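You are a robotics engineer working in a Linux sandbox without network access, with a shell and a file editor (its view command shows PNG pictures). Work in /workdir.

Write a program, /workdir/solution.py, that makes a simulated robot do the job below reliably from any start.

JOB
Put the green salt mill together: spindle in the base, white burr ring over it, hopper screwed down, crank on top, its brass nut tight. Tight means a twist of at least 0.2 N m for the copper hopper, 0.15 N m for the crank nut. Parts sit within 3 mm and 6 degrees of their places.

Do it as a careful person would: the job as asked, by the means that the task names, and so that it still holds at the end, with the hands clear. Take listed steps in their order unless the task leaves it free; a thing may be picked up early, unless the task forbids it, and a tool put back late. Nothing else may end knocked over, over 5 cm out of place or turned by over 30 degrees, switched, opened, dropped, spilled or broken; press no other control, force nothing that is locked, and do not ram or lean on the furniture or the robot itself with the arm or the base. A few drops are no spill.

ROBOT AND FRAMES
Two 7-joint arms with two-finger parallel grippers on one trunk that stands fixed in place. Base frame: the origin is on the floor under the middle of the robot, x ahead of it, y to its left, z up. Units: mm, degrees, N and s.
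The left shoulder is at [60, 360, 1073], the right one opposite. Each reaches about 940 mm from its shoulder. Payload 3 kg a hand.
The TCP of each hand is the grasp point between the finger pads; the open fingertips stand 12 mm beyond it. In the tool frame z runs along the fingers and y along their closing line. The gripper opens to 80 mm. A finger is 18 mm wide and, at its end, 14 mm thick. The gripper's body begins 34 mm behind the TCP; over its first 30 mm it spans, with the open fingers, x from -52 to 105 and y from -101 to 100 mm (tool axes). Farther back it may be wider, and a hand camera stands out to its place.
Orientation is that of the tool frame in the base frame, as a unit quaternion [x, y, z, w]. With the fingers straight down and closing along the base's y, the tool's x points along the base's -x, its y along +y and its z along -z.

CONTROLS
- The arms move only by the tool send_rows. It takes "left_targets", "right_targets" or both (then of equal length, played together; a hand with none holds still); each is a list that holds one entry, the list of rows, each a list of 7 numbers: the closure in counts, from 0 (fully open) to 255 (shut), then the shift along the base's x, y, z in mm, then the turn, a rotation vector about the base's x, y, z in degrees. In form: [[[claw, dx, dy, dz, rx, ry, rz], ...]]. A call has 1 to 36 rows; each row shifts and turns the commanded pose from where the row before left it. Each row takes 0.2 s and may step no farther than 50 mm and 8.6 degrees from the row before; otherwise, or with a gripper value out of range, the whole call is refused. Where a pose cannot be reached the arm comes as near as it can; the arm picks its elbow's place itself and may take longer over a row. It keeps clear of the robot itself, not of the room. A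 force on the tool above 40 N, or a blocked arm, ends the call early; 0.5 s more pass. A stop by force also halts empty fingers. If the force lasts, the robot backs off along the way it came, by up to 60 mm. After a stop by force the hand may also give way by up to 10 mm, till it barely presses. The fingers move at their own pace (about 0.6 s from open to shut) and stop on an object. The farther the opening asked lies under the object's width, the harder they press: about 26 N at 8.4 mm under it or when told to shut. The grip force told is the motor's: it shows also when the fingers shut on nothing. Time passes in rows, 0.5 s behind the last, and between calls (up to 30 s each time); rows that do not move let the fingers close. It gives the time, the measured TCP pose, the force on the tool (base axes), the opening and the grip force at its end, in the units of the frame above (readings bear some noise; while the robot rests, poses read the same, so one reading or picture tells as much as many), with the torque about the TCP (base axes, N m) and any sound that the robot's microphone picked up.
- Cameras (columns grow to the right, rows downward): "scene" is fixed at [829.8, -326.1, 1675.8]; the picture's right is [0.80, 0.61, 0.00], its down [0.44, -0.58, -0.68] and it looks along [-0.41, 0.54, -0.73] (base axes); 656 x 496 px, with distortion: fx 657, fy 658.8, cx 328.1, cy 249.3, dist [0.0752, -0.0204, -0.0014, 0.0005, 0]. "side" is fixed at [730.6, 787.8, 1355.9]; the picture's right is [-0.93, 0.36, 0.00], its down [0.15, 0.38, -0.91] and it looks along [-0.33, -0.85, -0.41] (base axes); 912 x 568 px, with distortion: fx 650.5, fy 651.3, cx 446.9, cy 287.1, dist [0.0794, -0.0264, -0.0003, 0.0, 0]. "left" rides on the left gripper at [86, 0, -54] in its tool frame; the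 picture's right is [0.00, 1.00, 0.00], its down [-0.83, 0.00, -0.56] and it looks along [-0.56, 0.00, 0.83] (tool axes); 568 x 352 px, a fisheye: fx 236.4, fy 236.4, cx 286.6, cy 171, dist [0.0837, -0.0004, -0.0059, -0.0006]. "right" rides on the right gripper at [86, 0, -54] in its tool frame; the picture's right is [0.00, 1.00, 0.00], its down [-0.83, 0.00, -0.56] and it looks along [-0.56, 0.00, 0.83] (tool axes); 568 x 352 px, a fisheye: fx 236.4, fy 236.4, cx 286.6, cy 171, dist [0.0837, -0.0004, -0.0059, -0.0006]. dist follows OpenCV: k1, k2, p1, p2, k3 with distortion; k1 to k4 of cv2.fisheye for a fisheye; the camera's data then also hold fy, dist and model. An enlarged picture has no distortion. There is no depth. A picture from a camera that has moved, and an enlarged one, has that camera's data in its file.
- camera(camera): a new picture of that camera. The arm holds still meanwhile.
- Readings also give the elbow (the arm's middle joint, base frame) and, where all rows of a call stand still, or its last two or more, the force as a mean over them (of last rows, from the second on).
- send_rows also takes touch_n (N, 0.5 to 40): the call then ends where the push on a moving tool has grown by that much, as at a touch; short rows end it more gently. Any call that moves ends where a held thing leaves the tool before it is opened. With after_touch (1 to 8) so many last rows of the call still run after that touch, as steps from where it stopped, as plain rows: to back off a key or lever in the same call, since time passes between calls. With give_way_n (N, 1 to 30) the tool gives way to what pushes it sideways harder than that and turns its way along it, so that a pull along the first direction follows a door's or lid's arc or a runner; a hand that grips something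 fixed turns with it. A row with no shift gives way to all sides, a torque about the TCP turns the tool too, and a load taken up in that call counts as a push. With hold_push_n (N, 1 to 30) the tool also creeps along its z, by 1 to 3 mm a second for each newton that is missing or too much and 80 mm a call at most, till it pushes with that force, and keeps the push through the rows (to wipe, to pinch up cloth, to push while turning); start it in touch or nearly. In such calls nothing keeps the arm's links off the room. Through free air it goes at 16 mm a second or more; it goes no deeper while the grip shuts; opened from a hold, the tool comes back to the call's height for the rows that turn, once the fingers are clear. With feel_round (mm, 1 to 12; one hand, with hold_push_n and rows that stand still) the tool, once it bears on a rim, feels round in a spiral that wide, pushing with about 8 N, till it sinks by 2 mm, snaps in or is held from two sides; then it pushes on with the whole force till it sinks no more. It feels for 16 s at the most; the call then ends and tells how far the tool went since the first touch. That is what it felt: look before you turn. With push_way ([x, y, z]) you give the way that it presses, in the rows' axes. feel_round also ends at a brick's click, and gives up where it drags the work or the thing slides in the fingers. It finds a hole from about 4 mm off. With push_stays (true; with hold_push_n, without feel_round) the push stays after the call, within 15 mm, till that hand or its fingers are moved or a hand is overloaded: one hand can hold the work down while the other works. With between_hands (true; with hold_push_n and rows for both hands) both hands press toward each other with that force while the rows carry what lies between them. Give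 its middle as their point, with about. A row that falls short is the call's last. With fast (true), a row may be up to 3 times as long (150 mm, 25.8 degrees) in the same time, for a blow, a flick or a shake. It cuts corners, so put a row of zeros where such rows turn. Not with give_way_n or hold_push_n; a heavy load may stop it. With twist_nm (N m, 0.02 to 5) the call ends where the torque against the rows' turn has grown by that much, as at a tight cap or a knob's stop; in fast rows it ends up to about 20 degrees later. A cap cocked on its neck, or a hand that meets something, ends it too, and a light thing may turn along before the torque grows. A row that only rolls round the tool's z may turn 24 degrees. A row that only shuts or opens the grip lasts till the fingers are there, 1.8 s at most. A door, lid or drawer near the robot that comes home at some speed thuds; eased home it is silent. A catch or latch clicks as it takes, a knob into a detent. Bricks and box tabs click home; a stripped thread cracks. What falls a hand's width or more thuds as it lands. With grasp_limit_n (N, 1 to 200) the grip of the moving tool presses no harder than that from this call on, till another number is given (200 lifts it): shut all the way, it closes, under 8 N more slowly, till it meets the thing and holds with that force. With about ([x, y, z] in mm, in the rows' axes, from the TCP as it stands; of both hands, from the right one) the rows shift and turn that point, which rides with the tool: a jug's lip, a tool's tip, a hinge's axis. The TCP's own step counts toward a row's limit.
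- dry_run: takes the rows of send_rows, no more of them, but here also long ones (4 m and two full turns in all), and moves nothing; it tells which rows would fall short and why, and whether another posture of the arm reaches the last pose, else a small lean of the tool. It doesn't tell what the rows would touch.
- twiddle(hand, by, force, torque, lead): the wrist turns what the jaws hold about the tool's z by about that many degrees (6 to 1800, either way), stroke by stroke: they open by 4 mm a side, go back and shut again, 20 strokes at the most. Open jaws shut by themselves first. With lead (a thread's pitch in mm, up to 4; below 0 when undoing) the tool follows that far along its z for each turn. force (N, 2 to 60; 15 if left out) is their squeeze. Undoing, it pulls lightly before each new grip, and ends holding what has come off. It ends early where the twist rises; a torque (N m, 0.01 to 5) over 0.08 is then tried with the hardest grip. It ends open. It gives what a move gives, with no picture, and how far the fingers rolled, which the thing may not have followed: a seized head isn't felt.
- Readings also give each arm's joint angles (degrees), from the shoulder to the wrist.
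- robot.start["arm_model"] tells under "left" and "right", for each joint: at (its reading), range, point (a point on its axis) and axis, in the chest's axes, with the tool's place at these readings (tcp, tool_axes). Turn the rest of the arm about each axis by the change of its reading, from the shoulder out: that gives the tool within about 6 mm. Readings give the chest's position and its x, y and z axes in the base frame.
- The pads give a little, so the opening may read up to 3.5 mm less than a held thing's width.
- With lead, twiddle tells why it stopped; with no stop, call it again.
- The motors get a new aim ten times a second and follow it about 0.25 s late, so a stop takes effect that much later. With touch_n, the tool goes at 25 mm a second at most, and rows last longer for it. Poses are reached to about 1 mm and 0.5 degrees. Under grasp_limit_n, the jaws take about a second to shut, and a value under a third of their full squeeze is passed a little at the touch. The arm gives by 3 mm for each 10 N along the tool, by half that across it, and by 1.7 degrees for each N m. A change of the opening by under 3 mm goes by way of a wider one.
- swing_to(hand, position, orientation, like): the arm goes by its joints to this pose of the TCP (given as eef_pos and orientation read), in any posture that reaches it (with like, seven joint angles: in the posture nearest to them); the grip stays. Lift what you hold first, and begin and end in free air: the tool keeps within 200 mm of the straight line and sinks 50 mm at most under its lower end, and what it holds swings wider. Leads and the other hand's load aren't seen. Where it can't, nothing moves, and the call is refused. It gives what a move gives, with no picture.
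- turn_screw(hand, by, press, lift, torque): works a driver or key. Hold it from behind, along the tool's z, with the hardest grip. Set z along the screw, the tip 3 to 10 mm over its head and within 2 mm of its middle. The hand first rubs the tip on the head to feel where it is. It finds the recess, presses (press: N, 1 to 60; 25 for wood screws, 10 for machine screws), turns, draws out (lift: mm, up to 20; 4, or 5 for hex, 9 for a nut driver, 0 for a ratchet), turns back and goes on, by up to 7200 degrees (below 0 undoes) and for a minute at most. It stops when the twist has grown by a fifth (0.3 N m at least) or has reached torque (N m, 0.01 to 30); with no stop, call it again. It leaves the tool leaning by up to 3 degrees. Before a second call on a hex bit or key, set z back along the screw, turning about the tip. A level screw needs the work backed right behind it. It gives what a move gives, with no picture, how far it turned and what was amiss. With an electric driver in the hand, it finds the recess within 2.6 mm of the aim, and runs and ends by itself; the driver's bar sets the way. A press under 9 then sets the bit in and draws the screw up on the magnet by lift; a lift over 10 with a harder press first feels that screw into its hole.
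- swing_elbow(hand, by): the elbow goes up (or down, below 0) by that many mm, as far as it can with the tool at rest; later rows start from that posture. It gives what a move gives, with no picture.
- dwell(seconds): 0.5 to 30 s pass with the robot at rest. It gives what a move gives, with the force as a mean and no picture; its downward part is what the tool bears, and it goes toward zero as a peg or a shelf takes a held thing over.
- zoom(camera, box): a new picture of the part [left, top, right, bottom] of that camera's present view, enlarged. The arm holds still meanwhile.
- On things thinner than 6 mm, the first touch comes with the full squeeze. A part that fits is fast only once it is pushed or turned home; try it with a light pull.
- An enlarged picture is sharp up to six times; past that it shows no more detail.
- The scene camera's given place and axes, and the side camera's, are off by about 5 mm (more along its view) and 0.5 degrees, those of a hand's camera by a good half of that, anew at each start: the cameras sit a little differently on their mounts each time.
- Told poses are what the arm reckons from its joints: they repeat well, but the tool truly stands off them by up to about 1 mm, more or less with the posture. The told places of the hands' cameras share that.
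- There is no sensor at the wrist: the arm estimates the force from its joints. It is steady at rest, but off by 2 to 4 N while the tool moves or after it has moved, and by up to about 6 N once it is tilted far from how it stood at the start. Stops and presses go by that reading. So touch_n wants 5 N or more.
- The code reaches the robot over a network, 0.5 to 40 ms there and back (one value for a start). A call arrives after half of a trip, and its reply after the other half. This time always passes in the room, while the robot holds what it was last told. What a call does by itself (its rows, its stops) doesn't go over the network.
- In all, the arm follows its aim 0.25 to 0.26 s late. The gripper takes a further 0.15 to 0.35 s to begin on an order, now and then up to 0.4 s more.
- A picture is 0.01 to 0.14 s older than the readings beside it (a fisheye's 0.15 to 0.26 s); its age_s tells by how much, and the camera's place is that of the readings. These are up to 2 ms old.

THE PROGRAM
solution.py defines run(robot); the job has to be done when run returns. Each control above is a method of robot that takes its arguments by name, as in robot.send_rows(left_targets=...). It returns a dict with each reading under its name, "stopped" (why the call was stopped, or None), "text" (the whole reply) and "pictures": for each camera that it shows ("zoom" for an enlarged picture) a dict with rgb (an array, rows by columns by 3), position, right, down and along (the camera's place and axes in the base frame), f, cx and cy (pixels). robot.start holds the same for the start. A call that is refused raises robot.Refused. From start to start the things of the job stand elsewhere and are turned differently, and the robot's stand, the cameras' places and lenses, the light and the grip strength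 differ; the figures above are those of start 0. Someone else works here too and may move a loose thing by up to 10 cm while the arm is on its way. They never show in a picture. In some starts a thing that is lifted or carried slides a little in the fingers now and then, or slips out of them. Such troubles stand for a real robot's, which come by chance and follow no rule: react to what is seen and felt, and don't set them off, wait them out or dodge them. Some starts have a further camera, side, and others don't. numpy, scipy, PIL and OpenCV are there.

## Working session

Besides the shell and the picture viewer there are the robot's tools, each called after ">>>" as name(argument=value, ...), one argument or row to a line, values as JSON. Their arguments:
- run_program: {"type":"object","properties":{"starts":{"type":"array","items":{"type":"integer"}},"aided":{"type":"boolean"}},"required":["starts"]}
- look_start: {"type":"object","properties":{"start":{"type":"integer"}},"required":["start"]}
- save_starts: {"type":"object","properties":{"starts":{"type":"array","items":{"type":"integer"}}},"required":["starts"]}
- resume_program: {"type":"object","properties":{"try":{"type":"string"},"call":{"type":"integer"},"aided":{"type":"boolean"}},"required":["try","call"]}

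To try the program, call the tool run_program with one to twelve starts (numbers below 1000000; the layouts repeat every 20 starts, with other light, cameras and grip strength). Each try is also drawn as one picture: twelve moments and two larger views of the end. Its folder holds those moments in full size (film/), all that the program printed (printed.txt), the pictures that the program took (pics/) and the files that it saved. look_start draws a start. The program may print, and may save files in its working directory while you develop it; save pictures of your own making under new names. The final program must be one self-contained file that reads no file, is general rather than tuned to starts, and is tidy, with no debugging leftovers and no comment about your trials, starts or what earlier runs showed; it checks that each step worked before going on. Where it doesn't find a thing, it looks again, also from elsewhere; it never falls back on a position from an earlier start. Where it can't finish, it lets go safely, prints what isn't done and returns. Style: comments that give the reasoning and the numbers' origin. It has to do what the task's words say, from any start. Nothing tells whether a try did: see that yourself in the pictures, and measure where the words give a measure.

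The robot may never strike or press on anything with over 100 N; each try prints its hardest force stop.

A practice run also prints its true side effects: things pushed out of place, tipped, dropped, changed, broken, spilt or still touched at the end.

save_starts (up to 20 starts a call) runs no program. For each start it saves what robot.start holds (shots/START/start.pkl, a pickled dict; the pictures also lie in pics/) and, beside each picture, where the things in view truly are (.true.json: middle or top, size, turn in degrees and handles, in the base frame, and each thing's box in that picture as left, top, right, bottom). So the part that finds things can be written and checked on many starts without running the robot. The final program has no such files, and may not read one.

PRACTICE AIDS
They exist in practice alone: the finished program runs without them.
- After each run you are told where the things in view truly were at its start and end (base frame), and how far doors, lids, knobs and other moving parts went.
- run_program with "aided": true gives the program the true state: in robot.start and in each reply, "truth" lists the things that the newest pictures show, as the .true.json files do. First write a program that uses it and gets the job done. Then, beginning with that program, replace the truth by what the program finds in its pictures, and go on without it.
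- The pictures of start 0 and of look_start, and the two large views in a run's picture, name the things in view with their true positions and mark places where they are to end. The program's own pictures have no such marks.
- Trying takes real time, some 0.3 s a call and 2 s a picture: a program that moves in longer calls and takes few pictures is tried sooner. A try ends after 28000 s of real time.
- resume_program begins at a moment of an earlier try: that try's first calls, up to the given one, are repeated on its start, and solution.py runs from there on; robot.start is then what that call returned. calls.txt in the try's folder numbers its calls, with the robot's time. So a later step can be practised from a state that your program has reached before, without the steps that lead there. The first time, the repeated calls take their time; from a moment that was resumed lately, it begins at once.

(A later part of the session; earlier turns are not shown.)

```bash
cd /workdir && cat src/5_table.py; sed -n 1,330p src/6_job.py
```

```text
# ---------------------------------------------------------------------------
# Keeping track of what stands where
# ---------------------------------------------------------------------------

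def table_grid(view, middle, radius, step):
    """Places step mm apart round the middle, at its height, that the view shows."""
    ticks = np.arange(-radius, radius, step)
    places = middle + np.array(np.meshgrid(ticks, ticks, [0])).reshape(3, -1).T
    ahead = (places - view.camera.p) @ view.camera.axis > 50
    return places[ahead & view.contains(view.project(places))]


def has_tint(part, pose, view):
    """Against the table, colours vary little with the light; strong ones vary most."""
    return part.tint is None or (np.linalg.norm(tint_of(part.shape, pose, view) - part.tint)
                                 < 0.17 + 0.25 * np.linalg.norm(part.tint))


class Table:
    """The things as last seen. The mill is the base with what has been fixed to it for good."""

    def __init__(self):
        self.mill = Part("mill", BASE, GREEN)
        self.middle = None      # where the mill was last seen, at the height of the table
        self.places = {}        # poses of the mill and of the loose parts
        self.riders = {}        # poses, from the mill's middle, of the parts that are on it
        self.ground = None      # a grid of places 5 mm apart on the table's plane
        self.bare = False       # those that have been seen as white and blank
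        self.bumps = []         # poses of the hand in which a grasp has failed

    @property
    def level(self):
        return self.middle[2]

    def note(self, part, pose):
        self.places[part] = pose
        if part is self.mill:
            self.middle = pose.p

    def chart(self, view):
        if self.ground is None:
            ticks = np.arange(-400, 401, 5)
            self.ground = self.middle + np.stack(np.meshgrid(ticks, ticks, [0]), -1).reshape(-1, 3)
        blank = view.around(view.bareness(), self.ground, 3) > 0.93
        hand, tool = view.hand[0]
        self.bare |= blank & ~hand.hides(tool.inverse()(self.ground), tool.inverse()(view.camera.p))

    def bare_room(self):
        """For each place of the ground: how far the bare table top reaches round it.

        The top is the blank patch that surrounds the mill; an edge parts it from the floor.
        """
        side = round(np.sqrt(len(self.ground)))
        _, patches = cv2.connectedComponents(self.bare.reshape(side, side).astype(np.uint8), None, 4)
        near = self.bare & (np.linalg.norm(self.ground - self.middle, axis=1) < 150)
        top = np.bincount(patches.ravel()[near], minlength=2)[1:].argmax() + 1
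        return 5 * cv2.distanceTransform(np.uint8(patches == top), cv2.DIST_L2, 3)

    def fix(self, part):
        """From now on the part counts as a piece of the mill's own shape."""
        del self.riders[part], self.places[self.mill]
        self.mill = Part("mill", self.mill.shape.topped(part.shape, part.seat), None)
        self.note(self.mill, Pose(self.middle))

    def pose_of(self, part):
        return self.places.get(part) or Pose(self.middle) @ self.riders[part]

    def things(self, but=None):
        parts = [*self.places, *(self.riders if self.mill in self.places else ())]
        return [(part.shape, self.pose_of(part)) for part in parts if part is not but]

    def cloud(self, but=None):
        return np.vstack([np.zeros((0, 3))] + [pose(shape.cloud) for shape, pose in self.things(but)])

    def mill_cloud(self, radius, but=None):
        cloud = self.cloud(but)
        return cloud[np.hypot(*(cloud - self.middle)[:, :2].T) < radius]

    def fit(self, part, guess, view, freedoms, step, shape=None):
        view.blockers = view.hand + self.things(but=part)
        return fit(shape or part.shape, guess, [view], freedoms, step)

    def dropped(self, part, pose):
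        """The pose straight down on the table."""
        return pose.shifted(EZ * (self.level - pose(part.shape.cloud)[:, 2].min()))

    def locate(self, part, guess, view, span, rise=0):
        """Fit a thing that rests on the table, up to span mm from the guess."""
        guess = self.dropped(part, guess)
        freedoms = shifts(span, span, rise)
        if not part.round or abs(guess.axis[2]) < 0.9:
            freedoms.insert(0, Freedom(EZ, 1.5 * span, guess(part.middle)))
        step = np.clip(2.5 / view.scale(guess.p), 1, 2)
        return self.fit(part, guess, view, freedoms, step)

    def in_sight(self, part, pose, view):
        view.blockers = view.hand + self.things(but=part)
        return len(view.edges_of(part.shape, pose)[0]) > 0.6 * len(part.shape.edges(pose, view.camera.p)[0])

    def review(self, view):
        """Check off all that the view should show, and forget what is no longer there."""
        for part in [part for part, pose in self.places.items() if self.in_sight(part, pose, view)]:
            pose, score = self.locate(part, self.places.pop(part), view, 6)
            if score > part.sure - 0.1:
                self.note(part, pose)

    def unexplained(self, view):
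        """The view's roughness with all known things wiped out."""
        rough = view.roughness()
        for shape, pose in self.things() + view.hand[1:]:
            points = pose(shape.cloud)
            if ((points - view.camera.p) @ view.camera.axis).min() > 20:
                hull = cv2.convexHull(view.project(points).astype(np.int32))
                cv2.fillPoly(rough, [hull], 0)
                cv2.polylines(rough, [hull], True, 0, 9)
        return rough

    def candidates(self, part, views, tilt, keep=10):
        """(score, pose), the best first, where the views may show the part resting at that tilt."""
        rest, found = part.resting(tilt), []
        is_round = part.round and tilt % 180 == 0
        step = min(part.radius / 5, 4 if is_round else 5)
        for view in views:
            # Only places on the table with unexplained edges near them are tried.
            places = table_grid(view, self.middle, 450, step)
            if len(places):
                places = places[(view.around(self.unexplained(view), places + rest(part.middle), 8) > 0.04)
                                & (view.around(view.paleness(), places, part.radius) > 0.15)]
            for guess in spots(part.shape, rest, view, places, is_round, step, keep) if len(places) else ():
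                if has_tint(part, guess, view) and self.in_sight(part, guess, view):
                    pose, score = self.locate(part, guess, view, step)
                    found.append((score, pose))
        found.sort(key=lambda candidate: -candidate[0])
        return [(score, pose) for k, (score, pose) in enumerate(found) if score > part.sure - 0.1
                and all(apart(pose.p, better.p) > 10 for _, better in found[:k])]

    def spot_base(self, view):
        """Find the base on a table of unknown height; its size tells how far off it is."""
        best = self.mill.sure, None
        for level in range(720, 1100, 40):
            places = table_grid(view, np.array([550.0, 0, level]), 550, 8)
            for guess in spots(BASE, Pose(), view, places, True, 8, 2) if len(places) else ():
                if has_tint(self.mill, guess, view) and self.in_sight(self.mill, guess, view):
                    along = Freedom(guess.p - view.camera.p, 30)
                    pose, score = fit(BASE, guess, [view], [along] + shifts(5, 5), 3)
                    best = max(best, (score, pose), key=lambda candidate: candidate[0])
        if best[1]:
            self.note(self.mill, best[1])

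    def clutter(self, view, rough, points):
        """How much the view shows under those points that is no part, such as a plate's rim.

        The other things on this table are at most 25 mm high.
        """
        points = points[points[:, 2] < self.level + 28] * (1, 1, 0) + EZ * self.level
        if not len(points):
            return 0.0
        return float(sample(rough, view.project([points + z * EZ for z in (0, 7, 14, 21)])).mean())


# ---------------------------------------------------------------------------
# The job
# ---------------------------------------------------------------------------

ATTEMPTS = 8
CLEARANCE = 30      # under a carried part, which may slide by half of that in the fingers
HOVER = 230         # TCP over the table when the hand is empty; the finished mill is 179 tall
# Where a part is tried, in its play: ahead, which is along the camera's view, and aside.
PROBES = ((0, 0), (1, 0), (-1, 0), (0, 1), (0, -1), (2, 0), (-2, 0))
# Where the hand looks from: x, y from the mill and the hand's yaw.
LOOKOUTS = ((-150, 0, 0), (0, 130, 0), (0, -130, 0), (-200, 200, 0), (-200, -200, 0),
            (60, 0, 0), (0, 200, -90), (0, -200, 90))


class Job:
    def __init__(self, robot):
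        self.robot = robot
        readings = dict(robot.start)
        self.arms = [Arm(robot, name, readings) for name in ("left", "right")]
        self.table = Table()
        self.active = None      # the arm that is out over the table
        self.done = []

    # ----- getting about -----

    def other(self, arm):
        return self.arms[arm is self.arms[0]]

    def stretch(self, arm, *points):
        return max(apart(arm.shoulder, point) for point in points)

    def safe_height(self, arm, *poses):
        """The TCP's height at which the hand and its load pass over all parts."""
        points = corners(BODY + fingers(80))
        if arm.part:
            points = np.vstack([points, arm.held(arm.part.shape.cloud)])
        hang = max(-(points @ pose.R[2]).min() for pose in poses)
        # While a tilted hand turns, the ends of its palm dip.
        dip = 100 * np.sin(np.radians(max(angle_between(pose.axis, -EZ) for pose in poses))) - 20
        height = self.table.cloud()[:, 2].max(initial=self.table.level + hopper.height) + CLEARANCE
        height += max(hang, dip)
        return height if arm.part else max(height, self.table.level + HOVER)

    def rise(self, arm, height=None):
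        height = height or self.safe_height(arm, arm.aim)
        if arm.aim.p[2] < height - 2:
            arm.go(raised(arm.aim, height), step=5 if arm.part else 18)

    def park(self, arm):
        goal = Pose((330, 500 * arm.side, self.table.level + 310), DOWN)
        if np.linalg.norm(arm.aim.p - goal.p) > 20:
            self.rise(arm)
            arm.go(goal)

    def take_turn(self, arm):
        if arm is not self.active:
            self.park(self.other(arm))
            self.active = arm

    def travel(self, arm, goal):
        """Up, across and gently down to the goal."""
        if apart(arm.aim.p, goal.p) > 10 or turn_between(arm.aim, goal) > 8:
            height = self.safe_height(arm, arm.aim, goal)
            self.rise(arm, height)
            arm.go(raised(goal, height), step=20 if arm.part else 35)
        if goal.p[2] > arm.aim.p[2] + 10:
            arm.go(goal, step=18)
        arm.creep(goal)

    # ----- finding things -----

    def missing(self):
        at_hand = [*self.table.places, *self.table.riders, *self.done, *(arm.part for arm in self.arms)]
        return [part for part in (self.table.mill, hopper, block, crank, ring, spindle, nut)
                if part not in at_hand]

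    def find_base(self):
        """The table's height is unknown so far, so the arms look from as high as they start."""
        table = self.table
        views = [View(picture) for picture in self.robot.start["pictures"].values()]
        for view in sorted(views, key=lambda view: view.model != "fisheye"):
            if table.middle is None:
                table.spot_base(view)
        for arm, x in itertools.product(self.arms, (550, 700, 400)):
            if table.middle is None:
                arm.go(Pose((x, 190 * arm.side, 1280), DOWN))
                arm.rest()
                for camera in (arm.name, "scene"):
                    table.spot_base(View(self.robot.camera(camera=camera)["pictures"][camera]))
        if table.middle is None:
            raise Trouble("the base is nowhere to be seen")
        for arm in self.arms:
            arm.calibrate()
        arm = self.go_to_lookout(*LOOKOUTS[0])
        guess = table.places.pop(table.mill)
        view = arm.look(guess(EZ * 30), 90)
        along = Freedom(guess.p - view.camera.p, 35)
        pose, score = table.fit(table.mill, guess, view, [along] + shifts(22, 22), 2.5)
        if score > table.mill.sure:
            table.note(table.mill, pose)

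    def go_to_lookout(self, x, y, yaw):
        goal = Pose(self.table.middle + (x, y, 340), facing(yaw))
        for arm in sorted(self.arms, key=lambda arm: (not arm.part, self.stretch(arm, goal.p))):
            if self.stretch(arm, goal.p) < 800:
                self.take_turn(arm)
                if arm.can_reach(goal):
                    self.travel(arm, goal)
                    return arm
        return None

    def search(self, arm, views):
        """Look in the views for all that is missing: standing first, then on its side."""
        table = self.table
        for view in views if not arm.part else ():
            table.chart(view)
        for lying in (False, True):
            for part in self.missing():
                if lying and not part.lying:
                    continue
                for score, pose in table.candidates(part, views, part.lying if lying else 0)[:3]:
                    if score < 0.8 or lying:
                        view = arm.look(pose(part.middle), part.radius + 45)
                        readings = [table.locate(part, pose, view, 5)[::-1]]
                        if lying:
                            # From afar, a short standing part can pass for a lying one.
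                            readings += table.candidates(part, [view], 0, keep=3)
                        score, pose = max(readings, key=lambda reading: reading[0])
                    if score > part.sure + 0.05:
                        table.note(part, pose)
                        break

    def survey(self, needed):
        """Go from lookout to lookout until no part of the mill is missing."""
        for lookout in LOOKOUTS:
            arm = {*self.missing()} - {block} and self.go_to_lookout(*lookout)
            if arm:
                views = [arm.zoom(arm.fisheye.centre + (shift, -10), 100) for shift in (-72, 72)]
                self.search(arm, views)
        for part in (self.table.mill, needed):
            if part in self.missing():
                raise Lost(f"the {part.name} is nowhere to be seen")

    def look_round(self, arm, point):
        """Bring all within 170 mm up to date: someone may have moved things meanwhile."""
        view = arm.look(point, 170)
        self.table.review(view)
        self.search(arm, [view])
        return view

    # ----- picking up -----

    def grasps(self, part, pose):
        """Poses of the hand round the part, each with a cost for being unusual."""
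        ways = [(yaw, 0) for yaw in range(0, 360, 15)]
        if abs(pose.axis[2]) < 0.5:
            # Beside a tall thing the long palm may only find room askew.
            ways = [(bearing(pose.axis) + back + skew, abs(skew) / 2) for back in (0, 180)
                    for skew in (0, -25, 25, -50, 50) if opening_for(part, skew) < 86]
        holds = [(EZ * (grip if pose.axis[2] > -0.5 else part.height - grip), yaw, cost + 1.5 * rank)
                 for rank, grip in enumerate(part.grips) for yaw, cost in ways]
        if part is crank:
            # With its arm away from the camera, the camera sees the mill past it.
            # By its knob it is only taken to a better place.
            holds = [(EZ * part.grips[0], bearing(pose.R[:, 0]) + off, cost) for off, cost in
                     ((0, 0), (20, 7), (-20, 7), (180, 15), (160, 22), (200, 22))]
            holds += [((KNOB_X, 0, 29), yaw, cost) for yaw, cost in ways]
        # Only a hand tilted by 42 degrees passes the spindle and takes the ring right down.
        tilts = (-42, 0, -20, 20) if part is ring else (0, -15, 15, -30, 30, -42)
        tips, floor = corners(fingers(part.width)), pose(part.shape.cloud)[:, 2].min()
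        for (grip, yaw, cost), tilt in itertools.product(holds, tilts):
            hand = Pose(pose(grip), facing(yaw, tilt)) @ Pose(-EZ * PAD_MIDDLE)
            yield hand.shifted(EZ * max(0, floor + 1.6 - hand(tips)[:, 2].min())), cost

    def plan_grasp(self, part, view=None):
        """The arm and pose with the most room round the hand; if possible, one that suits the mill."""
        table = self.table
        pose, others = table.pose_of(part), table.cloud(but=part)
        own, rough = pose(part.shape.cloud), view and table.unexplained(view)
        plans = []
        for hand, cost in self.grasps(part, pose):
            skew, gripped = skew_of(pose, hand), squared(pose, hand)
            opening, held = opening_for(part, skew), hand.inverse() @ gripped
            room = min(room_for(hand, opening, others), 2 * gap(BODY, [hand], own),
                       hand(corners(BODY))[:, 2].min() - table.level)
            if room < 2.5 or (abs(skew) > 20 and gap([part.box], [gripped], others) == 0):
                continue
            cost += 90 / room + angle_between(held.axis, -EZ) / 4
            cost += 70 * sum(apart(hand.p, bump.p) < 15 and abs(hand.R[:, 1] @ bump.R[:, 1]) > 0.85
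                             for bump in table.bumps)
            if view:
                cost += 60 * sum(table.clutter(view, rough, hand(points)) for points in low_points(opening))
            if not self.landing(part, held, 0, table.mill_cloud(56, but=part)):
                cost += 80 + 2 * self.rest_for(part, held)[0]
            for arm in self.arms:
                effort = arm.effort(hand) + max(0, self.stretch(arm, table.middle) - 550) / 40
                if view:
                    effort += min(turn_between(arm.aim, hand) / 30, 1.5)
                if np.isfinite(effort):
                    plans.append((cost + effort + (arm is not self.active), arm, hand, held))
        reachable = []
        for cost, arm, hand, held in sorted(plans, key=lambda plan: plan[0])[:60]:
            if len(reachable) > 12 or (reachable and cost > reachable[0][0] + 60):
                break
            self.take_turn(arm)
            if arm.can_reach(self.hover_for(hand), hand):
                if self.plan_placing(arm, part, held):
                    return arm, hand
                reachable.append((cost, arm, hand))
        if not reachable:
            table.places.pop(part, None)
            raise Lost(f"no hand gets at the {part.name}")
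        self.take_turn(reachable[0][1])
        return reachable[0][1:]

    def hover_for(self, hand):
        """Above a grasp; a hand that points ahead would look past the part, so it hangs straight."""
        R = swing(hand.axis, -EZ) @ hand.R if hand.R[2, 0] < 0 else hand.R
        return Pose((*hand.p[:2], self.table.level + HOVER), R)

    def hover_over(self, part):
        """Come above the part, as often as it takes for the plan to suit what is seen there."""
        table = self.table
        for _ in range(4):
            self.survey(part)
            arm, hand = self.plan_grasp(part)
            arm.open_to(80)
            self.travel(arm, self.hover_for(hand))
            expected = table.places[part](part.middle)
            view = self.look_round(arm, expected)
            if not {part, table.mill} & {*self.missing()} and apart(table.places[part](part.middle), expected) < 30:
                return self.plan_grasp(part, view)
        raise Trouble(f"the {part.name} is never where it was seen")

    def see_loose(self, arm, part):
        """The last look is from just above the part, where the camera is most exact."""
        pose = self.table.places.pop(part)
        view = arm.look(pose(part.middle), part.radius + 8)
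        pose, score = self.table.locate(part, pose, view, 6, rise=1.5)
        if score < part.sure:
            raise Trouble(f"the {part.name} is no longer there")
        self.table.places[part] = pose
        return pose

    def pick(self, part):
        arm, hand = self.hover_over(part)
        pose = self.table.places[part]
        self.travel(arm, raised(hand, pose(part.shape.cloud)[:, 2].max() + 35))
        self.take(arm, part, self.see_loose(arm, part) @ pose.inverse() @ hand)

    def take(self, arm, part, hand):
        pose = self.table.pose_of(part)
        arm.open_to(opening_for(part, skew_of(pose, hand)))
        above = raised(hand, pose(part.shape.cloud)[:, 2].max() + 18)
        arm.creep(above)
        arm.settle_at(above)
        if arm.feel_to(hand, force=7, step=4) > 4:
            self.table.bumps.append(hand)
            raise Trouble(f"the hand met something beside the {part.name}")
        arm.shut()
        if not arm.grips(part):
            raise Trouble(f"the fingers did not get hold of the {part.name}")
        self.table.places.pop(part, None)
        self.table.riders.pop(part, None)
        arm.part, arm.held, arm.misses = part, arm.pose.inverse() @ squared(pose, arm.pose), 0
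        arm.creep(arm.aim.shifted(EZ * 15))

    # ----- putting down -----

    def rest_for(self, part, held):
        """(cost, pose) of the best way to leave a held part on the table, as far as the hand tilts.

        That is upright, else on its side, and the spindle on its side rather than on its pin.
        The last few degrees it topples by itself.
        """
        rests = [(np.inf, None)]
        for tilt in range(-60, 61, 3):
            pose = self.table.dropped(part, Pose(R=facing(0, tilt) @ held.R))
            hand = (pose @ held.inverse()).shifted(-EZ * self.table.level)
            if hand(corners(BODY))[:, 2].min() > 4 and hand(corners(fingers(0)))[:, 2].min() > -1:
                lean = angle_between(pose.axis, EZ)
                cost = min(lean + 50 * (part is spindle), 25 + abs(lean - (part.lying or 90)))
                rests.append((cost, pose))
        return min(rests, key=lambda rest: rest[0])

    def landing(self, part, held, yaw, others):
        """The part's pose when it bears on the mill, and the room round the hand then; or None."""
        table = self.table
        pose = Pose(table.middle + EZ * part.lands, turn(EZ * yaw))
        hand = pose @ held.inverse()
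        if apart(hand.p, pose.p) > 30 or not self.lookout_for(part, held, pose):
            return None
        if part is hopper and held.axis[0] > 0.7:
            return None     # right under the camera, it would hide the mill
        if part is ring:
            # The fingers stop at the pocket's rim; by then the ring must be well inside it.
            short = max(0, table.level + 69.5 - hand(corners(fingers(part.width)))[:, 2].min())
            pose, hand = pose.shifted(EZ * short), hand.shifted(EZ * short)
            if short > 10.5:
                return None
        room = min(gap(BODY, [hand.shifted(EZ * up) for up in range(0, 100, 20)], others),
                   hand(corners(BODY))[:, 2].min() - table.level - 20)
        return (pose, room) if room > 1.5 else None

    def plan_placing(self, arm, part, held):
        """How the part is best turned on the mill, given its pose in the hand."""
        plans, others = [], self.table.cloud(but=part)
        for yaw in range(0, 360, 15):
            hand = Pose(self.table.middle, turn(EZ * yaw)) @ held.inverse()
            roll = abs(arm.yaw_of(hand) - arm.easy_yaw(hand.p))
            # The crank turns by up to 30 degrees more to suit the hexagon.
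            landing = roll < (120 if part is crank else 155) and self.landing(part, held, yaw, others)
            if landing:
                pose, room = landing
                cost = 30 / room + (roll / 70) ** 2 + max(0, self.stretch(arm, wrist_of(hand)) - 620) / 50
                if part is crank and nut in self.table.places:
                    # The knob must not stand over the hand's way to the nut.
                    cost += max(0, 220 - apart(pose(EX * KNOB_X), self.table.places[nut].p)) / 10
                plans.append((cost, pose))
        for _, pose in sorted(plans, key=lambda plan: plan[0])[:10]:
            if arm.can_reach(self.lookout_for(part, held, pose), pose @ held.inverse()):
                return pose
        return None

    def lookout_for(self, part, held, pose):
        """The hand's pose with the part clear above the mill and the camera able to see both.

        The picture reaches 40 degrees up and down; a tilted hand backs off to keep the mill in it.
        """
        table = self.table
```

```bash
cd /workdir && sed -n 330,700p src/6_job.py; cat dev2.py
```

```text
        table = self.table
        hand = raised(pose, table.mill_cloud(95)[:, 2].max() + CLEARANCE) @ held.inverse()
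        if part is crank and held.R[0, 0] > 0:
            # Its arm lies under the camera, which must look past it at the spindle.
            hand = hand @ Pose(EY * (25 if held.R[1, 0] > -0.15 else -25))
        for distance in range(45, 230, 4):
            lookout = hand.shifted(-distance * hand.axis * (1, 1, 0))
            camera = lookout @ self.arms[0].told_mount
            if angle_between(camera.axis, table.middle + EZ * 0.7 * table.mill.height - camera.p) < 36:
                return lookout
        return None

    def see_held(self, arm):
        """A part may have slid or turned between the pads."""
        part = arm.part
        view = arm.look((arm.pose @ arm.held)(part.middle), part.radius + 12)
        guess, closing, pads = view.tool @ arm.held, view.tool.R[:, 1], view.tool(EZ * PAD_MIDDLE)
        axes = np.c_[np.cross(closing, guess.axis), closing, guess.axis]
        view.blockers = view.hand[:1]

        def slid(pitch, across, along):
            # Its weight can only draw it downward.
            pose, _ = fit(part.shape, guess.shifted(-0.6 * (along - 1) * guess.axis), [view],
                          [Freedom(closing, pitch, pads)] + shifts(across, 1, along, axes=axes), 1.0)
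            freedoms = [Freedom(closing, min(pitch, 2), pads), Freedom(axes[:, 0], 0.7, pads)]
            if not part.round:
                freedoms.append(Freedom(pose.axis, 3, pose.p))
            return fit(part.shape, pose, [view], freedoms + shifts(0.6, 0.6, 0.6, axes=axes), 0.7)

        reach = min(0.6 * part.height, 18)
        pose, score = plainest([slid(8 if part is crank else 0.5, 0.6, 1), slid(20, 0.6, reach)])
        if score < part.sure + 0.05:
            pose, score = plainest([(pose, score), slid(30, 8, reach)])
        if score < part.sure:
            raise Trouble(f"the {part.name} cannot be made out in the hand")
        arm.held = view.tool.inverse() @ pose

    def see_mill(self, arm):
        """Measure the mill from close by; returns whether it is there."""
        table, mill = self.table, self.table.mill
        view = arm.look(table.middle + EZ * mill.height * 0.7, 75)
        pose, score = table.locate(mill, table.places[mill], view, 6, rise=3)
        if score < mill.sure + 0.15:
            pose, score = plainest([(pose, score), table.locate(mill, pose, view, 30, rise=1)])
        if score < mill.sure:
            del table.places[mill]
            self.look_round(arm, table.middle)
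            return False
        table.note(mill, pose)
        return True

    def see_spindle_end(self, arm):
        guess = Pose(self.table.middle + EZ * spindle.seat)
        view = arm.look(guess(EZ * 106), 16)
        freedoms = [Freedom(EZ, 30, guess.p)] + shifts(2, 2, 0.5)
        pose, score = self.table.fit(spindle, guess, view, freedoms, 0.25, SPINDLE_END)
        if score < spindle.sure:
            raise Trouble("the spindle's end cannot be made out")
        return pose

    def line_up(self, arm):
        """Bring the held part over the mill; returns the pose in which it will land."""
        part, table, pose = arm.part, self.table, None
        for _ in range(6):
            if table.mill not in table.places:
                self.survey(table.mill)
                self.take_turn(arm)
            pose = pose or self.plan_placing(arm, part, arm.held)
            if not pose:
                arm.misses += 3
                raise Trouble(f"as it is held, the {part.name} cannot be brought to the mill")
            self.travel(arm, self.lookout_for(part, arm.held, pose))
            self.see_held(arm)
            yaw, shift = bearing(pose.R[:, 0]), 0
            there = self.see_mill(arm)
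            if there and part in (crank, nut):
                end = self.see_spindle_end(arm)
                shift = end.p - EZ * spindle.seat - table.middle
                if part is crank:
                    yaw += wrap(bearing(end.R[:, 0]) - yaw, 60)
            landing = there and self.landing(part, arm.held, yaw, table.cloud())
            pose = landing and landing[0].shifted(shift)
            # A large correction would bring errors of the arm's own with it: look again from there.
            better = pose and self.lookout_for(part, arm.held, pose)
            if better and np.linalg.norm(better.p - arm.pose.p) < 7 and turn_between(better, arm.pose) < 8:
                return pose
        raise Trouble(f"the {part.name} cannot be lined up with the mill")

    def insert(self, arm):
        part = arm.part
        arm.misses += 1
        pose = self.line_up(arm)
        goal = pose @ arm.held.inverse()
        entry = EZ * (self.table.level + part.entry - pose.p[2])
        arm.creep(raised(goal.shifted(entry), arm.aim.p[2]))
        arm.creep(goal.shifted(entry))
        closing = goal.R[:, 1]
        for ahead, aside in PROBES:
            probe = goal.shifted(part.play * (ahead * np.cross(closing, EZ) + aside * closing))
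            arm.creep(probe.shifted(entry))
            arm.settle_at(probe.shifted(entry))
            # Sliding down a chamfer can take more than the lightest touch.
            for force in (6, 12):
                arm.feel_to(probe.shifted(-EZ * (0 if part is ring else 4)), force, step=1.5)
                arm.rest()
                high = arm.pose.p[2] - goal.p[2]
                if high < 2.2 or not arm.grips(part):
                    break
            if not arm.grips(part):
                raise Trouble(f"the {part.name} left the fingers")
            if high < 2.2:
                arm.let_go()
                self.table.riders[part] = Pose(EZ * part.lands, pose.R)
                return
            entry = EZ * (high + 3)
            arm.creep(probe.shifted(entry))
        raise Trouble(f"the {part.name} caught {high:.0f} mm above its place")

    def put_down(self, arm):
        """Leave the held part on a bare spot with room round it, to take it anew or for good."""
        part, table = arm.part, self.table
        others, opening, bare = table.cloud(), opening_for(part), table.bare_room()
        rest = self.rest_for(part, arm.held)[1] or table.dropped(part, arm.pose @ arm.held)
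        rest = rest.shifted(-rest(part.middle) * (1, 1, 0))
        places = table.ground.reshape(*bare.shape, 3)[::5, ::5][bare[::5, ::5] > 20]
        plans = []
        for place, yaw in itertools.product(places, range(0, 360, 30)):
            pose = Pose(place * (1, 1, 0), turn(EZ * yaw)) @ rest
            hand = pose @ arm.held.inverse()
            # A part on its side may roll a little, so it needs bare table all round.
            under = np.vstack([pose(corners([part.box])), hand(corners(fingers(opening)[::2]))])
            margin = sample(bare, (under - table.ground[0])[None, :, :2] / 5).min()
            cost = arm.effort(hand) + apart(place, table.middle) / 60
            if margin > 5 and cost < 12:
                plans.append((cost + 150 / min(margin, 50), pose, hand))
        best = np.inf, None
        for cost, pose, hand in sorted(plans, key=lambda plan: plan[0])[:400]:
            room = min(gap([part.box], [pose], others), room_for(hand, opening, others))
            cost += 400 / (1 + min(room, room_for(next(self.grasps(part, pose))[0], opening, others)))
            if room > 5 and cost < best[0] and arm.can_reach(raised(hand, hand.p[2] + 150), hand):
                best = cost, hand
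        hand = best[1]
        if not hand:
            raise Trouble(f"there is no place to put the {part.name} down")
        self.travel(arm, raised(hand, self.safe_height(arm, hand)))
        # It may hang lower than it did, so any touch near the table will do.
        if arm.feel_to(hand.shifted(-EZ * 10), force=8, step=3) > 35:
            table.bare &= np.linalg.norm((table.ground - hand.p)[:, :2], axis=1) > 40
            raise Trouble(f"the {part.name} met something on its way down")
        table.note(part, table.dropped(part, arm.pose @ arm.held))
        arm.let_go()

    # ----- checking and tightening -----

    def see_crank(self, arm):
        """How the crank is turned on the mill; until the nut is tight it sags by up to 6 degrees."""
        table = self.table
        hub = table.pose_of(crank).p
        view = arm.look(hub + EZ * 15, 105)
        pose, _ = table.fit(crank, Pose(hub, turn(EY * 4)), view, [Freedom(EZ, 180, hub)], 2)
        freedoms = [Freedom(pose.R[:, 1], 6, hub), Freedom(EZ, 4, hub)] + shifts(0.6, 0.6, 1)
        pose, score = table.fit(crank, pose, view, freedoms, 1)
        table.riders[crank] = Pose(hub - table.middle, pose.R)
        return score > crank.sure

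    def see_rider(self, arm, part):
        """The pose, from the mill's middle, of a part put on it: on the axis, or failing that askew."""
        table, shape, guess = self.table, part.shape, Pose(self.table.middle + EZ * (part.seat + 5))
        if part is crank:
            self.see_crank(arm)
            shape, guess.R = HUB, table.riders[crank].R
        middle = shape.cloud.mean(0)
        radius = np.linalg.norm(shape.cloud - middle, axis=1).max()
        view = arm.look(guess(middle), radius + 12)
        pose, score = table.fit(part, guess, view, shifts(1.5, 1.5, 8), 0.8, shape)
        if score < part.sure + 0.05:
            freedoms = [Freedom(way, 24, guess(middle)) for way in (EX, EY)] + shifts(4, 4, 12)
            askew = table.fit(part, guess.shifted(EZ * 5), view, freedoms, max(radius / 11, 1.5), shape)
            pose, score = plainest([(pose, score), askew])
        if score < part.sure:
            del table.riders[part]
            raise Trouble(f"the {part.name} is not on the mill")
        table.riders[part] = Pose(-table.middle) @ pose
        return table.riders[part]

    def over_mill(self):
        """Bring an empty hand above the mill, which it measures; returns that arm."""
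        for _ in range(4):
            self.survey(self.table.mill)
            arm = self.active
            if not arm or self.stretch(arm, self.table.middle) > 780:
                arm = min(self.arms, key=lambda arm: self.stretch(arm, self.table.middle))
            self.take_turn(arm)
            easy = arm.easy_yaw(self.table.middle)
            yaw = np.clip(arm.yaw_of(arm.aim), easy - 130, easy + 130)
            self.travel(arm, Pose(self.table.middle + EZ * HOVER, facing(yaw)))
            if self.see_mill(arm):
                return arm
        raise Trouble("the mill is never where it was seen")

    def check_seat(self, part):
        """The job allows 3 mm and 6 degrees; the crank hangs that much until the nut is tight."""
        pose = self.see_rider(self.over_mill(), part)
        off, lean = np.linalg.norm(pose.p - EZ * part.seat), angle_between(pose.axis, EZ)
        if off > 3 or lean > (10 if part is crank else 6):
            self.lift_off(part)
            raise Trouble(f"the {part.name} sat {off:.1f} mm and {lean:.0f} degrees off")

    def lift_off(self, part):
        arm, hand = self.plan_grasp(part)
        self.travel(arm, raised(hand, self.table.level + HOVER))
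        self.take(arm, part, hand)

    def screw_down(self, arm, part, grip, pitch, torque):
        """Turn the part until it stops on its seat; the TCP stays grip mm above its foot."""
        arm.open_to(opening_for(part))
        left = self.table.riders[part].p[2] - part.seat
        for _ in range(6):
            hand = Pose(self.table.pose_of(part).p + EZ * grip, facing(arm.yaw_of(arm.aim)))
            arm.creep(hand)
            arm.settle_at(hand)
            reply = arm.call("twiddle", hand=arm.name, by=1080, force=15, torque=torque, lead=pitch)
            arm.aim, arm.closure = arm.pose, closure_for(arm.width)
            before, left = left, self.see_rider(arm, part).p[2] - part.seat
            # A whole call takes it down by 3 mm or more; its height is seen to about 1 mm.
            stuck = before - left < 1
            if left < 2.5 and (stuck or "stopped:" in reply["text"]):
                return
            if stuck:
                break
        raise Trouble(f"the {part.name} stays {left:.1f} mm above its seat")

    def roll_tight(self, arm, part, degrees):
        """Turn on clockwise with the hardest grip, yielding after every 20 degrees or less."""
        yaw = arm.easy_yaw(arm.aim.p) + degrees / 2 if degrees > 30 else arm.yaw_of(arm.aim)
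        arm.go(Pose(arm.aim.p, facing(yaw)))
        arm.shut()
        if not arm.grips(part):
            raise Trouble(f"the fingers did not get hold of the {part.name}")
        for turned in np.linspace(0, degrees, 2 + degrees // 21)[1:]:
            arm.move(Pose(arm.aim.p, facing(yaw - turned)), turn_step=min(7, degrees / 4))
            yield
        arm.open_to(opening_for(part))

    def tighten_hopper(self):
        """The heavy base slips on the table only at 0.35 N m, which sets the torque."""
        arm = self.over_mill()
        self.see_rider(arm, hopper)
        # Gripping its top 15 mm keeps the palm off the spindle's tip.
        self.screw_down(arm, hopper, 70, 2.0, 0.3)
        list(self.roll_tight(arm, hopper, 8))

    def block_crank(self, arm):
        """Hold level fingers in the knob's way, or spindle and crank would turn with the nut."""
        middle = self.table.middle
        for off, opening in itertools.product((50, 40, 60, 30, 70), (0, 54)):
            # Straight from the shoulder the wrist would come too near it.
            way = bearing(arm.shoulder - middle) - arm.side * off
            stop = Pose(middle + 82 * heading(way) + EZ * 161, facing(way + 180, 90))
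            way_in = [stop.shifted(out * heading(way)) for out in (0, 12, 24, 36, 48)]
            above = stop.shifted(80 * heading(way) + EZ * 75)
            if gap(fingers(opening), way_in, self.table.cloud()) > 5 and arm.can_reach(above, way_in[-1], stop):
                arm.open_to(opening)
                arm.go(above, way_in[-1], step=25)
                arm.creep(stop)
                arm.open_to(min(opening, 28))
                return heading(way - 90)
        raise Trouble(f"the {arm.name} hand cannot reach the crank's knob")

    def unblock_crank(self, arm):
        if abs(arm.aim.axis[2]) < 0.1 and not arm.part:
            arm.open_to(arm.width + 20 * (arm.width > 10))
            arm.go(arm.aim.shifted(-70 * arm.aim.axis), step=15)
            self.park(arm)

    def tighten_nut(self):
        arm = self.over_mill()
        self.see_rider(arm, nut)
        if not self.see_crank(arm):
            raise Trouble("the crank cannot be made out")
        helper = self.other(arm)
        push = self.block_crank(helper)
        self.screw_down(arm, nut, 14, 1.0, 0.25)
        # The nut tightens over a further third of a turn, until the pads slip at 0.27 N m or more.
        # The knob's push on the other hand tells the twist, to about 0.05 N m.
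        for _ in range(3):
            pushes = [helper.force @ push for _ in self.roll_tight(arm, nut, 240)]
            arm.rest(2)
            twist = (np.mean(pushes[-7:]) - helper.force @ push) * KNOB_X / 1000
            if twist > 0.15:
                break
        if twist < 0.1:
            raise Trouble(f"the nut takes a twist of only {twist:.2f} N m")
        self.unblock_crank(helper)

    # ----- the whole -----

    def recover(self):
        """After trouble: find out what the hands still hold, and take them up out of the way."""
        for arm in self.arms:
            arm.aim = arm.pose
            if arm.part and not arm.grips(arm.part):
                if apart(arm.pose.p, self.table.middle) < 40:
                    self.table.riders[arm.part] = Pose(EZ * arm.part.lands)
                else:
                    self.table.places[arm.part] = self.table.dropped(arm.part, arm.pose @ arm.held)
                arm.part = None
            self.unblock_crank(arm)
            if not arm.part and arm.closure == SHUT:
                arm.open_to(arm.width + 14)
        for arm in self.arms:
            self.rise(arm)

    def mount(self, part):
        attempts = ATTEMPTS
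        while attempts > 0:
            try:
                if self.active.part and self.active.misses >= 3:
                    self.put_down(self.active)
                if part not in self.table.riders:
                    if not self.active.part:
                        self.pick(part)
                    self.insert(self.active)
                if part is hopper:
                    self.tighten_hopper()
                if part is nut:
                    self.tighten_nut()
                self.check_seat(part)
                if part in (ring, hopper):
                    self.table.fix(part)
                self.done.append(part)
                return
            except (Trouble, self.robot.Refused) as trouble:
                print(f"{part.name}: {trouble}")
                attempts -= ATTEMPTS // 2 if isinstance(trouble, Lost) else 1
                self.recover()
        raise Trouble(f"the {part.name} could not be mounted")

    def withdraw(self):
        """Put down what is still held and take the hands clear."""
        for arm in self.arms if self.table.middle is not None else ():
            try:
                if arm.part:
                    self.put_down(arm)
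                self.park(arm)
            except (Trouble, self.robot.Refused) as trouble:
                print(f"While withdrawing: {trouble}")


def run(robot):
    job = Job(robot)
    try:
        job.find_base()
        for part in PARTS:
            job.mount(part)
        print("The mill is together.")
    except (Trouble, robot.Refused) as trouble:
        print(f"Gave up: {trouble}. Not done:", ", ".join(p.name for p in PARTS if p not in job.done))
    job.withdraw()


# ======================= dev hooks =======================
import pickle, time
LOG=[]; TRUTH={}; LASTV=[None]; SEEN={}
def dev_draw(view,items,tag=''):
    im=(255*(view.rgb/255)**.7).astype(np.uint8)
    for (shape,pose),col in zip(items,[(255,0,0),(0,255,255),(255,0,255),(255,255,0)]*3):
        P,_=view.edges_of(shape,pose)
        for u in view.project(pose(P)): cv2.circle(im,tuple(np.round(u*16).astype(int).tolist()),12,col,-1,cv2.LINE_AA,4)
    cv2.putText(im,tag,(4,im.shape[0]-8),0,.55,(255,0,0),1)
    LOG.append(tag); cv2.imwrite(f'fit_{len(LOG):03d}.jpg',im[...,::-1])
def nm(shape):
    return next((k for k,v in globals().items() if v is shape),'MILL' if shape.bodies else 'pads')
def ps(p): return f"{np.round(p.p,1).tolist()} ax{np.round(np.degrees(np.arcsin(np.clip(p.axis[:2],-1,1))),1).tolist()}{' up' if p.axis[2]>.5 else ' down' if p.axis[2]<-.5 else ' side'} yaw{bearing(p.R[:,0]):.1f}"
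_LF=open('log.txt','w')
def log(*a): _LF.write(' '.join(map(str,a))+'\n'); _LF.flush()
_print=print
def print(*a): _print(*a); log('!!',*a)
import sys
_fit=fit
def fit(shape,guess,views,*a,**k):
    p,s=_fit(shape,guess,views,*a,**k); names=[sys._getframe(i).f_code.co_name for i in (1,2,3)]
    if 'candidates' in names or 'spot_base' in names: return p,s
    who=next(n for n in names if n not in('fit','locate','slid'))
    log(f'    fit#{len(LOG)+1} {who} {nm(shape)} {ps(p)} s={s:.2f} moved {np.round(p.p-guess.p,1).tolist()}')
    dev_draw(views[-1],[(shape,p)],f'{len(LOG)+1} {who} {nm(shape)} {s:.2f}'); return p,s
_cand=Table.candidates
def candidates(self,part,views,tilt,**k):
    t=time.process_time(); r=_cand(self,part,views,tilt,**k); log(f'    cand {part.name} tilt {tilt}:',[(round(s,2),np.round(p.p[:2]).tolist()) for s,p in r[:4]],f'{time.process_time()-t:.1f}s'); return r
Table.candidates=candidates
_call=Arm.call
def call(self,control,**a):
    r=_call(self,control,**a)
    o={k:v for k,v in a.items() if not k.endswith('targets')}
    extra=[l for l in r['text'].split('\n') if not l.startswith(('left','right','chest','time_s'))]
    if r.get('stopped') or extra or (o and control!='dwell'):
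        log(f"    [{r.get('time_s')}] {self.name} {control} {o} -> {self.pose.p.tolist()} yaw {self.yaw_of(self.pose):.0f} tilt {angle_between(self.pose.axis,-EZ):.0f} w={self.width} gf={self.readings[self.name+'_grip_force']} F={self.force.tolist()} Tz={self.torque[2]} | {' / '.join(extra)[:260]}")
    return r
Arm.call=call
_rt=Job.roll_tight
def roll_tight(self,arm,part,deg):
    F=[]
    for _ in _rt(self,arm,part,deg):
        F.append(self.other(arm).force[:2]); yield
    if part is nut:
        arm.rest(2); d=np.array(F)-self.other(arm).force[:2]; log('  PUSH',np.round(d@unit(d.sum(0)),1).tolist())
Job.roll_tight=roll_tight
_zoom=Arm.zoom
def zoom(self,middle,half):
    rb=self.robot; z=rb.zoom
    class P:
        def __getattr__(s,n): return getattr(rb,n)
        def zoom(s,**k):
            r=z(**k); ch=[]; SEEN.clear()
            for t in r.get('truth',[]):
                v=(t['centre'],t.get('tilt')); n=t['name'].split()[-1]
                if n in TRUTH and (np.abs(np.subtract(TRUTH[n][0],v[0])).max()>=1 or TRUTH[n][1]!=v[1]): ch.append((n,v[0],t.get('yaw'),v[1]))
                TRUTH[n]=v; SEEN[n]=t
            if ch: log('    truth',ch)
            return r
    self.robot=P()
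    try: LASTV[0]=_zoom(self,middle,half); return LASTV[0]
    finally: self.robot=rb
Arm.zoom=zoom
def _trace(name):
    f=getattr(Job,name)
    def g(self,*a,**k):
        log(f"[{self.arms[0].readings['time_s']} cpu {time.process_time():.0f}] {name}",*[x.name for x in a if hasattr(x,'name')]); r=f(self,*a,**k)
        if name=='plan_grasp': log('    ->',r[0].name,np.round(r[1].p,1).tolist(),f'yaw {r[0].yaw_of(r[1]):.0f} tilt {-np.degrees(np.arcsin(r[1].R[2,0])):.0f}')
        if name=='see_held': log('    held',ps(a[0].held))
        return r
    setattr(Job,name,g)
for _n in 'mount pick plan_grasp insert see_held check_seat screw_down block_crank recover go_to_lookout put_down'.split():
    if hasattr(Job,_n): _trace(_n)

_NS=[0]
def _dump(name):
    f=getattr(Job,name); pp=lambda q:(q.p.copy(),q.R.copy())
    def g(self,arm,*a):
        t=self.table
        rec=dict(method=name,args=[x.name for x in a],arm=arm.name,part=arm.part and arm.part.name,held=arm.part and pp(arm.held),
                 middle=t.middle.copy(),places={k.name:pp(v) for k,v in t.places.items()},riders={k.name:pp(v) for k,v in t.riders.items()},nfixed=len(t.mill.shape.bodies)-1)
        first=[]; look=arm.look
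        def lk(*b):
            v=look(*b)
            if not first: first.append(1); rec.update(png=cv2.imencode('.png',v.rgb)[1],camera=pp(v.camera),tool=pp(v.tool),focal=v.focal,centre=v.centre,width=arm.width,truth=dict(SEEN),pose=pp(arm.pose))
            return v
        arm.look=lk
        try: r=f(self,arm,*a)
        finally:
            del arm.look
            if first: _NS[0]+=1; pickle.dump(rec,open(f'see_{_NS[0]:03d}.pkl','wb'))
        n={'burr ring':'ring'}
        if name=='see_held':
            k=n.get(arm.part.name,arm.part.name); tr=rec['truth'].get(k); now=Pose(*rec['tool'])@arm.held; was=Pose(*rec['tool'])@Pose(*rec['held'])
            if tr: log(f'  HELD {k} true-est {np.round(np.array(tr["centre"])-now(arm.part.middle),1).tolist()} true-prior {np.round(np.array(tr["centre"])-was(arm.part.middle),1).tolist()} tilt true {tr.get("tilt")} est {angle_between(now.axis,EZ):.1f}')
        return r
    setattr(Job,name,g)
for _n in 'see_held see_mill see_rider see_spindle_end see_loose'.split(): _dump(_n)
```

```bash
cd /workdir && ls runs | tail -5; cat lg.sh; cat off.py | head -70; ls runs/040_start2 | head; grep -n "left the\|left_the\|leaves\|stopped" runs/040_start2/log.txt | cut -c1-330 | tail -5; tail -30 runs/040_start2/log.txt | cut -c1-200
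```

```text
039_start8
040_start11
040_start17
040_start2
040_start9
#!/bin/bash
# lg.sh RUN START [from-pattern] [n]
f=/workdir/runs/$(printf %03d $1)_start$2/log.txt
awk -v p="${3:-.}" '$0~p{f=1} f' $f | grep -v "touch_n': 10} .*| *$\| review \|cand \| search \| see_held [A-Z]\|    held " | head -${4:-50} | cut -c1-${5:-230}
"""Offline replay of see_* records."""
from dev import *
import lib, glob, sys, time, json
BYNAME={p.name:p for p in PARTS}; KEY={'burr ring':'ring'}
class FakeArm:
    def __init__(s,r):
        s.r=r; s.name=r['arm']; s.part=r['part'] and BYNAME[r['part']]; s.held=r['part'] and Pose(*r['held']); s.width=r['width']; s.pose=Pose(*r['pose'])
    def look(s,*a):
        r=s.r; v=View(dict(rgb=cv2.imdecode(r['png'],1),position=r['camera'][0],right=r['camera'][1][:,0],down=r['camera'][1][:,1],along=r['camera'][1][:,2],f=r['focal'][0],fy=r['focal'][1],cx=r['centre'][0],cy=r['centre'][1]))
        v.tool=Pose(*r['tool']); v.hand=[(Shape(boxes=PALM+fingers(s.width)),v.tool)]
        if s.part: v.hand.append((s.part.shape,v.tool@s.held))
        s.view=v; return v
def load(f):
    r=pickle.load(open(f,'rb')); j=Job.__new__(Job); t=j.table=Table(); t.note(t.mill,Pose(r['middle']))
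    for p in (ring,hopper)[:r['nfixed']]: t.riders[p]=None; t.fix(p)
    for k,v in r['places'].items():
        if k!='mill': t.places[BYNAME[k]]=Pose(*v)
    t.riders={BYNAME[k]:Pose(*v) for k,v in r['riders'].items()}
    a=FakeArm(r); j.arms=[a,a]; j.done=[]; j.look_round=lambda *a:None
    return r,j,a
SC=[]
_fit=lib.fit
def fit2(*a,**k):
    p,s=_fit(*a,**k); SC.append((p,s)); return p,s
lib.fit=fit2
def replay(f):
    r,j,a=load(f); m=r['method']; SC.clear(); args=[BYNAME[n] for n in r['args']]; err=''
    try: out=getattr(j,m)(a,*args)
    except Trouble as e: out=None; err=str(e)
    t=j.table; part=args[0] if args else a.part if m=='see_held' else spindle if m=='see_spindle_end' else t.mill
    shape=SPINDLE_END if m=='see_spindle_end' else part.shape
    if err or out is False: pose=SC[-1][0]
    else: pose={'see_held':lambda:a.view.tool@a.held,'see_mill':lambda:t.places[t.mill],'see_rider':lambda:Pose(t.middle)@out}.get(m,lambda:out)()
    score=next((s for p,s in SC[::-1] if np.allclose(p.p,pose.p,atol=1e-3)),-1)
    tr=r['truth'].get('base' if part is t.mill else KEY.get(part.name,part.name))
    e=np.array(tr['centre'])-pose(EZ*35 if part is t.mill else part.middle) if tr else np.full(3,np.nan)
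    R=Pose(*r['tool']).R; ex=unit(R[:,0]*(1,1,0)); ey=np.cross(EZ,ex)
    return dict(f=f,m=m,part=part.name,e=np.array([e@ex,e@ey,e[2]]),tilt=(tr or {}).get('tilt'),est=angle_between(pose.axis,EZ),score=score,err=err,view=a.view,shape=shape,pose=pose,all=[round(s,2) for _,s in SC])
def files(method,part=None,runs='runs/*'):
    out=[]
    for f in sorted(glob.glob(runs+'/see_*.pkl')):
        if f not in IDX: r=pickle.load(open(f,'rb')); IDX[f]=[r['method'],(r['args'] or [r['part']])[0]]
        if IDX[f][0]==method and part in (None,IDX[f][1]): out.append(f)
    json.dump(IDX,open('idx.json','w')); return out
try: IDX=json.load(open('idx.json'))
except Exception: IDX={}
def line(o): return f"{o['f'][5:-4].replace('_start','/').replace('/see_',':')} {o['part']:8s} e={np.round(o['e'],1).tolist()} tilt {o['tilt']}/{o['est']:.1f} s={o['score']:.2f} {o['all']} {o['err']}"
if __name__=='__main__':
    part=sys.argv[2] if len(sys.argv)>2 and sys.argv[2]!='-' else None
    L=[]
    for f in files(sys.argv[1],part and {'ring':'burr ring'}.get(part,part),'runs/'+(sys.argv[3] if len(sys.argv)>3 else '*')):
        o=replay(f); print(line(o))
        if len(L)<12: L.append(draw(o['view'],[(o['shape'],o['pose'])],o['f'][5:-4]))
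    sheet(L,4,450)
calls.txt
film
film.png
fit_001.jpg
fit_002.jpg
fit_003.jpg
fit_004.jpg
fit_005.jpg
fit_006.jpg
fit_007.jpg
196:    [440.5] left send_rows {'touch_n': 6} -> [487.8, 90.3, 1048.1] yaw -78 tilt 0 w=55.0 gf=40.0 F=[3.2, 0.8, 0.3] Tz=0.01 | stopped in row 24 (left hand): the force on the tool changed by as much as was asked; the commanded pose now lies on the row's line, as far along as the tool got
206:    [564.7] left twiddle {'hand': 'left', 'by': 1080, 'force': 15, 'torque': 0.3, 'lead': 2.0} -> [487.1, 90.0, 1047.3] yaw -111 tilt 0 w=69.9 gf=0.1 F=[-0.2, -0.4, 2.2] Tz=0.07 | fingers rolled: 118.0 / strokes: 3 / stopped: the twist at the wrist rose to the torque asked for
268:    [670.0] left send_rows {'touch_n': 6} -> [487.2, 91.0, 1070.9] yaw -50 tilt 0 w=21.9 gf=40.0 F=[-1.1, -1.4, 2.1] Tz=0.07 | stopped in row 19 (left hand): the force on the tool changed by as much as was asked; the commanded pose now lies on the row's line, as far along as the tool got
290:    [710.4] left send_rows {} -> [568.7, 315.4, 1014.2] yaw -60 tilt 0 w=0.0 gf=30.8 F=[-0.7, 0.0, 2.0] Tz=0.07 | stopped in row 16 (left hand): the held thing left the tool; the commanded pose is now the measured one
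291:!! nut: the left arm was stopped: stopped in row 16 (left hand): the held thing left the tool; the commanded pose is now the measured one
[1221.3 cpu 273] go_to_lookout
    cand nut tilt 0: [(0.6, [576.0, 327.0]), (0.55, [585.0, 336.0])] 0.6s
    fit#220 search NUT [576.4, 326.5, 917.8] ax[0.0, 0.0] up yaw49.1 s=0.39 moved [0.4, 0.0, 0.0]
    fit#221 search NUT [584.7, 336.8, 917.8] ax[0.0, 0.0] up yaw49.2 s=0.49 moved [0.1, 0.4, 0.0]
    cand nut tilt 90: [(0.75, [576.0, 323.0]), (0.53, [259.0, 83.0])] 3.1s
    fit#222 search NUT [575.2, 323.4, 929.8] ax[29.8, 60.2] side yaw60.2 s=0.60 moved [-0.8, 0.5, 0.0]
    cand nut tilt 0: [(0.5, [585.0, 337.0])] 0.3s
    fit#223 search NUT [258.7, 87.3, 929.8] ax[67.5, -22.5] side yaw-22.5 s=0.39 moved [-0.4, 4.1, 0.0]
    cand nut tilt 0: [] 0.1s
[1233.0 cpu 278] go_to_lookout
    cand nut tilt 0: [(0.49, [580.0, 332.0])] 0.6s
    fit#224 search NUT [583.2, 337.6, 917.8] ax[0.0, 0.0] up yaw63.6 s=0.34 moved [2.8, 5.7, 0.0]
    cand nut tilt 90: [(0.61, [581.0, 327.0])] 3.0s
    fit#225 search NUT [581.2, 327.3, 929.8] ax[7.7, 82.3] side yaw82.3 s=0.42 moved [0.2, 0.7, 0.0]
    cand nut tilt 0: [] 0.2s
[1246.1 cpu 282] go_to_lookout
    cand nut tilt 0: [(0.58, [581.0, 334.0])] 0.4s
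    fit#226 search NUT [582.5, 333.4, 917.8] ax[0.0, 0.0] up yaw-25.3 s=0.36 moved [1.0, -0.4, 0.0]
    cand nut tilt 90: [] 2.4s
[1255.0 cpu 285] go_to_lookout
    cand nut tilt 0: [(0.67, [582.0, 326.0])] 0.5s
    fit#227 search NUT [580.8, 323.3, 917.8] ax[0.0, 0.0] up yaw79.5 s=0.37 moved [-0.7, -2.6, 0.0]
    cand nut tilt 90: [(0.77, [581.0, 322.0]), (0.45, [931.0, 150.0])] 3.3s
    fit#228 search NUT [579.8, 321.5, 929.8] ax[9.4, 80.6] side yaw80.6 s=0.53 moved [-0.8, -0.0, 0.0]
    cand nut tilt 0: [] 0.2s
    fit#229 search NUT [927.6, 146.8, 929.8] ax[32.1, 57.9] side yaw57.9 s=0.31 moved [-3.7, -2.8, 0.0]
    cand nut tilt 0: [] 0.2s
!! nut: the nut is nowhere to be seen
[1266.3 cpu 290] recover
!! Gave up: the nut could not be mounted. Not done: nut
```

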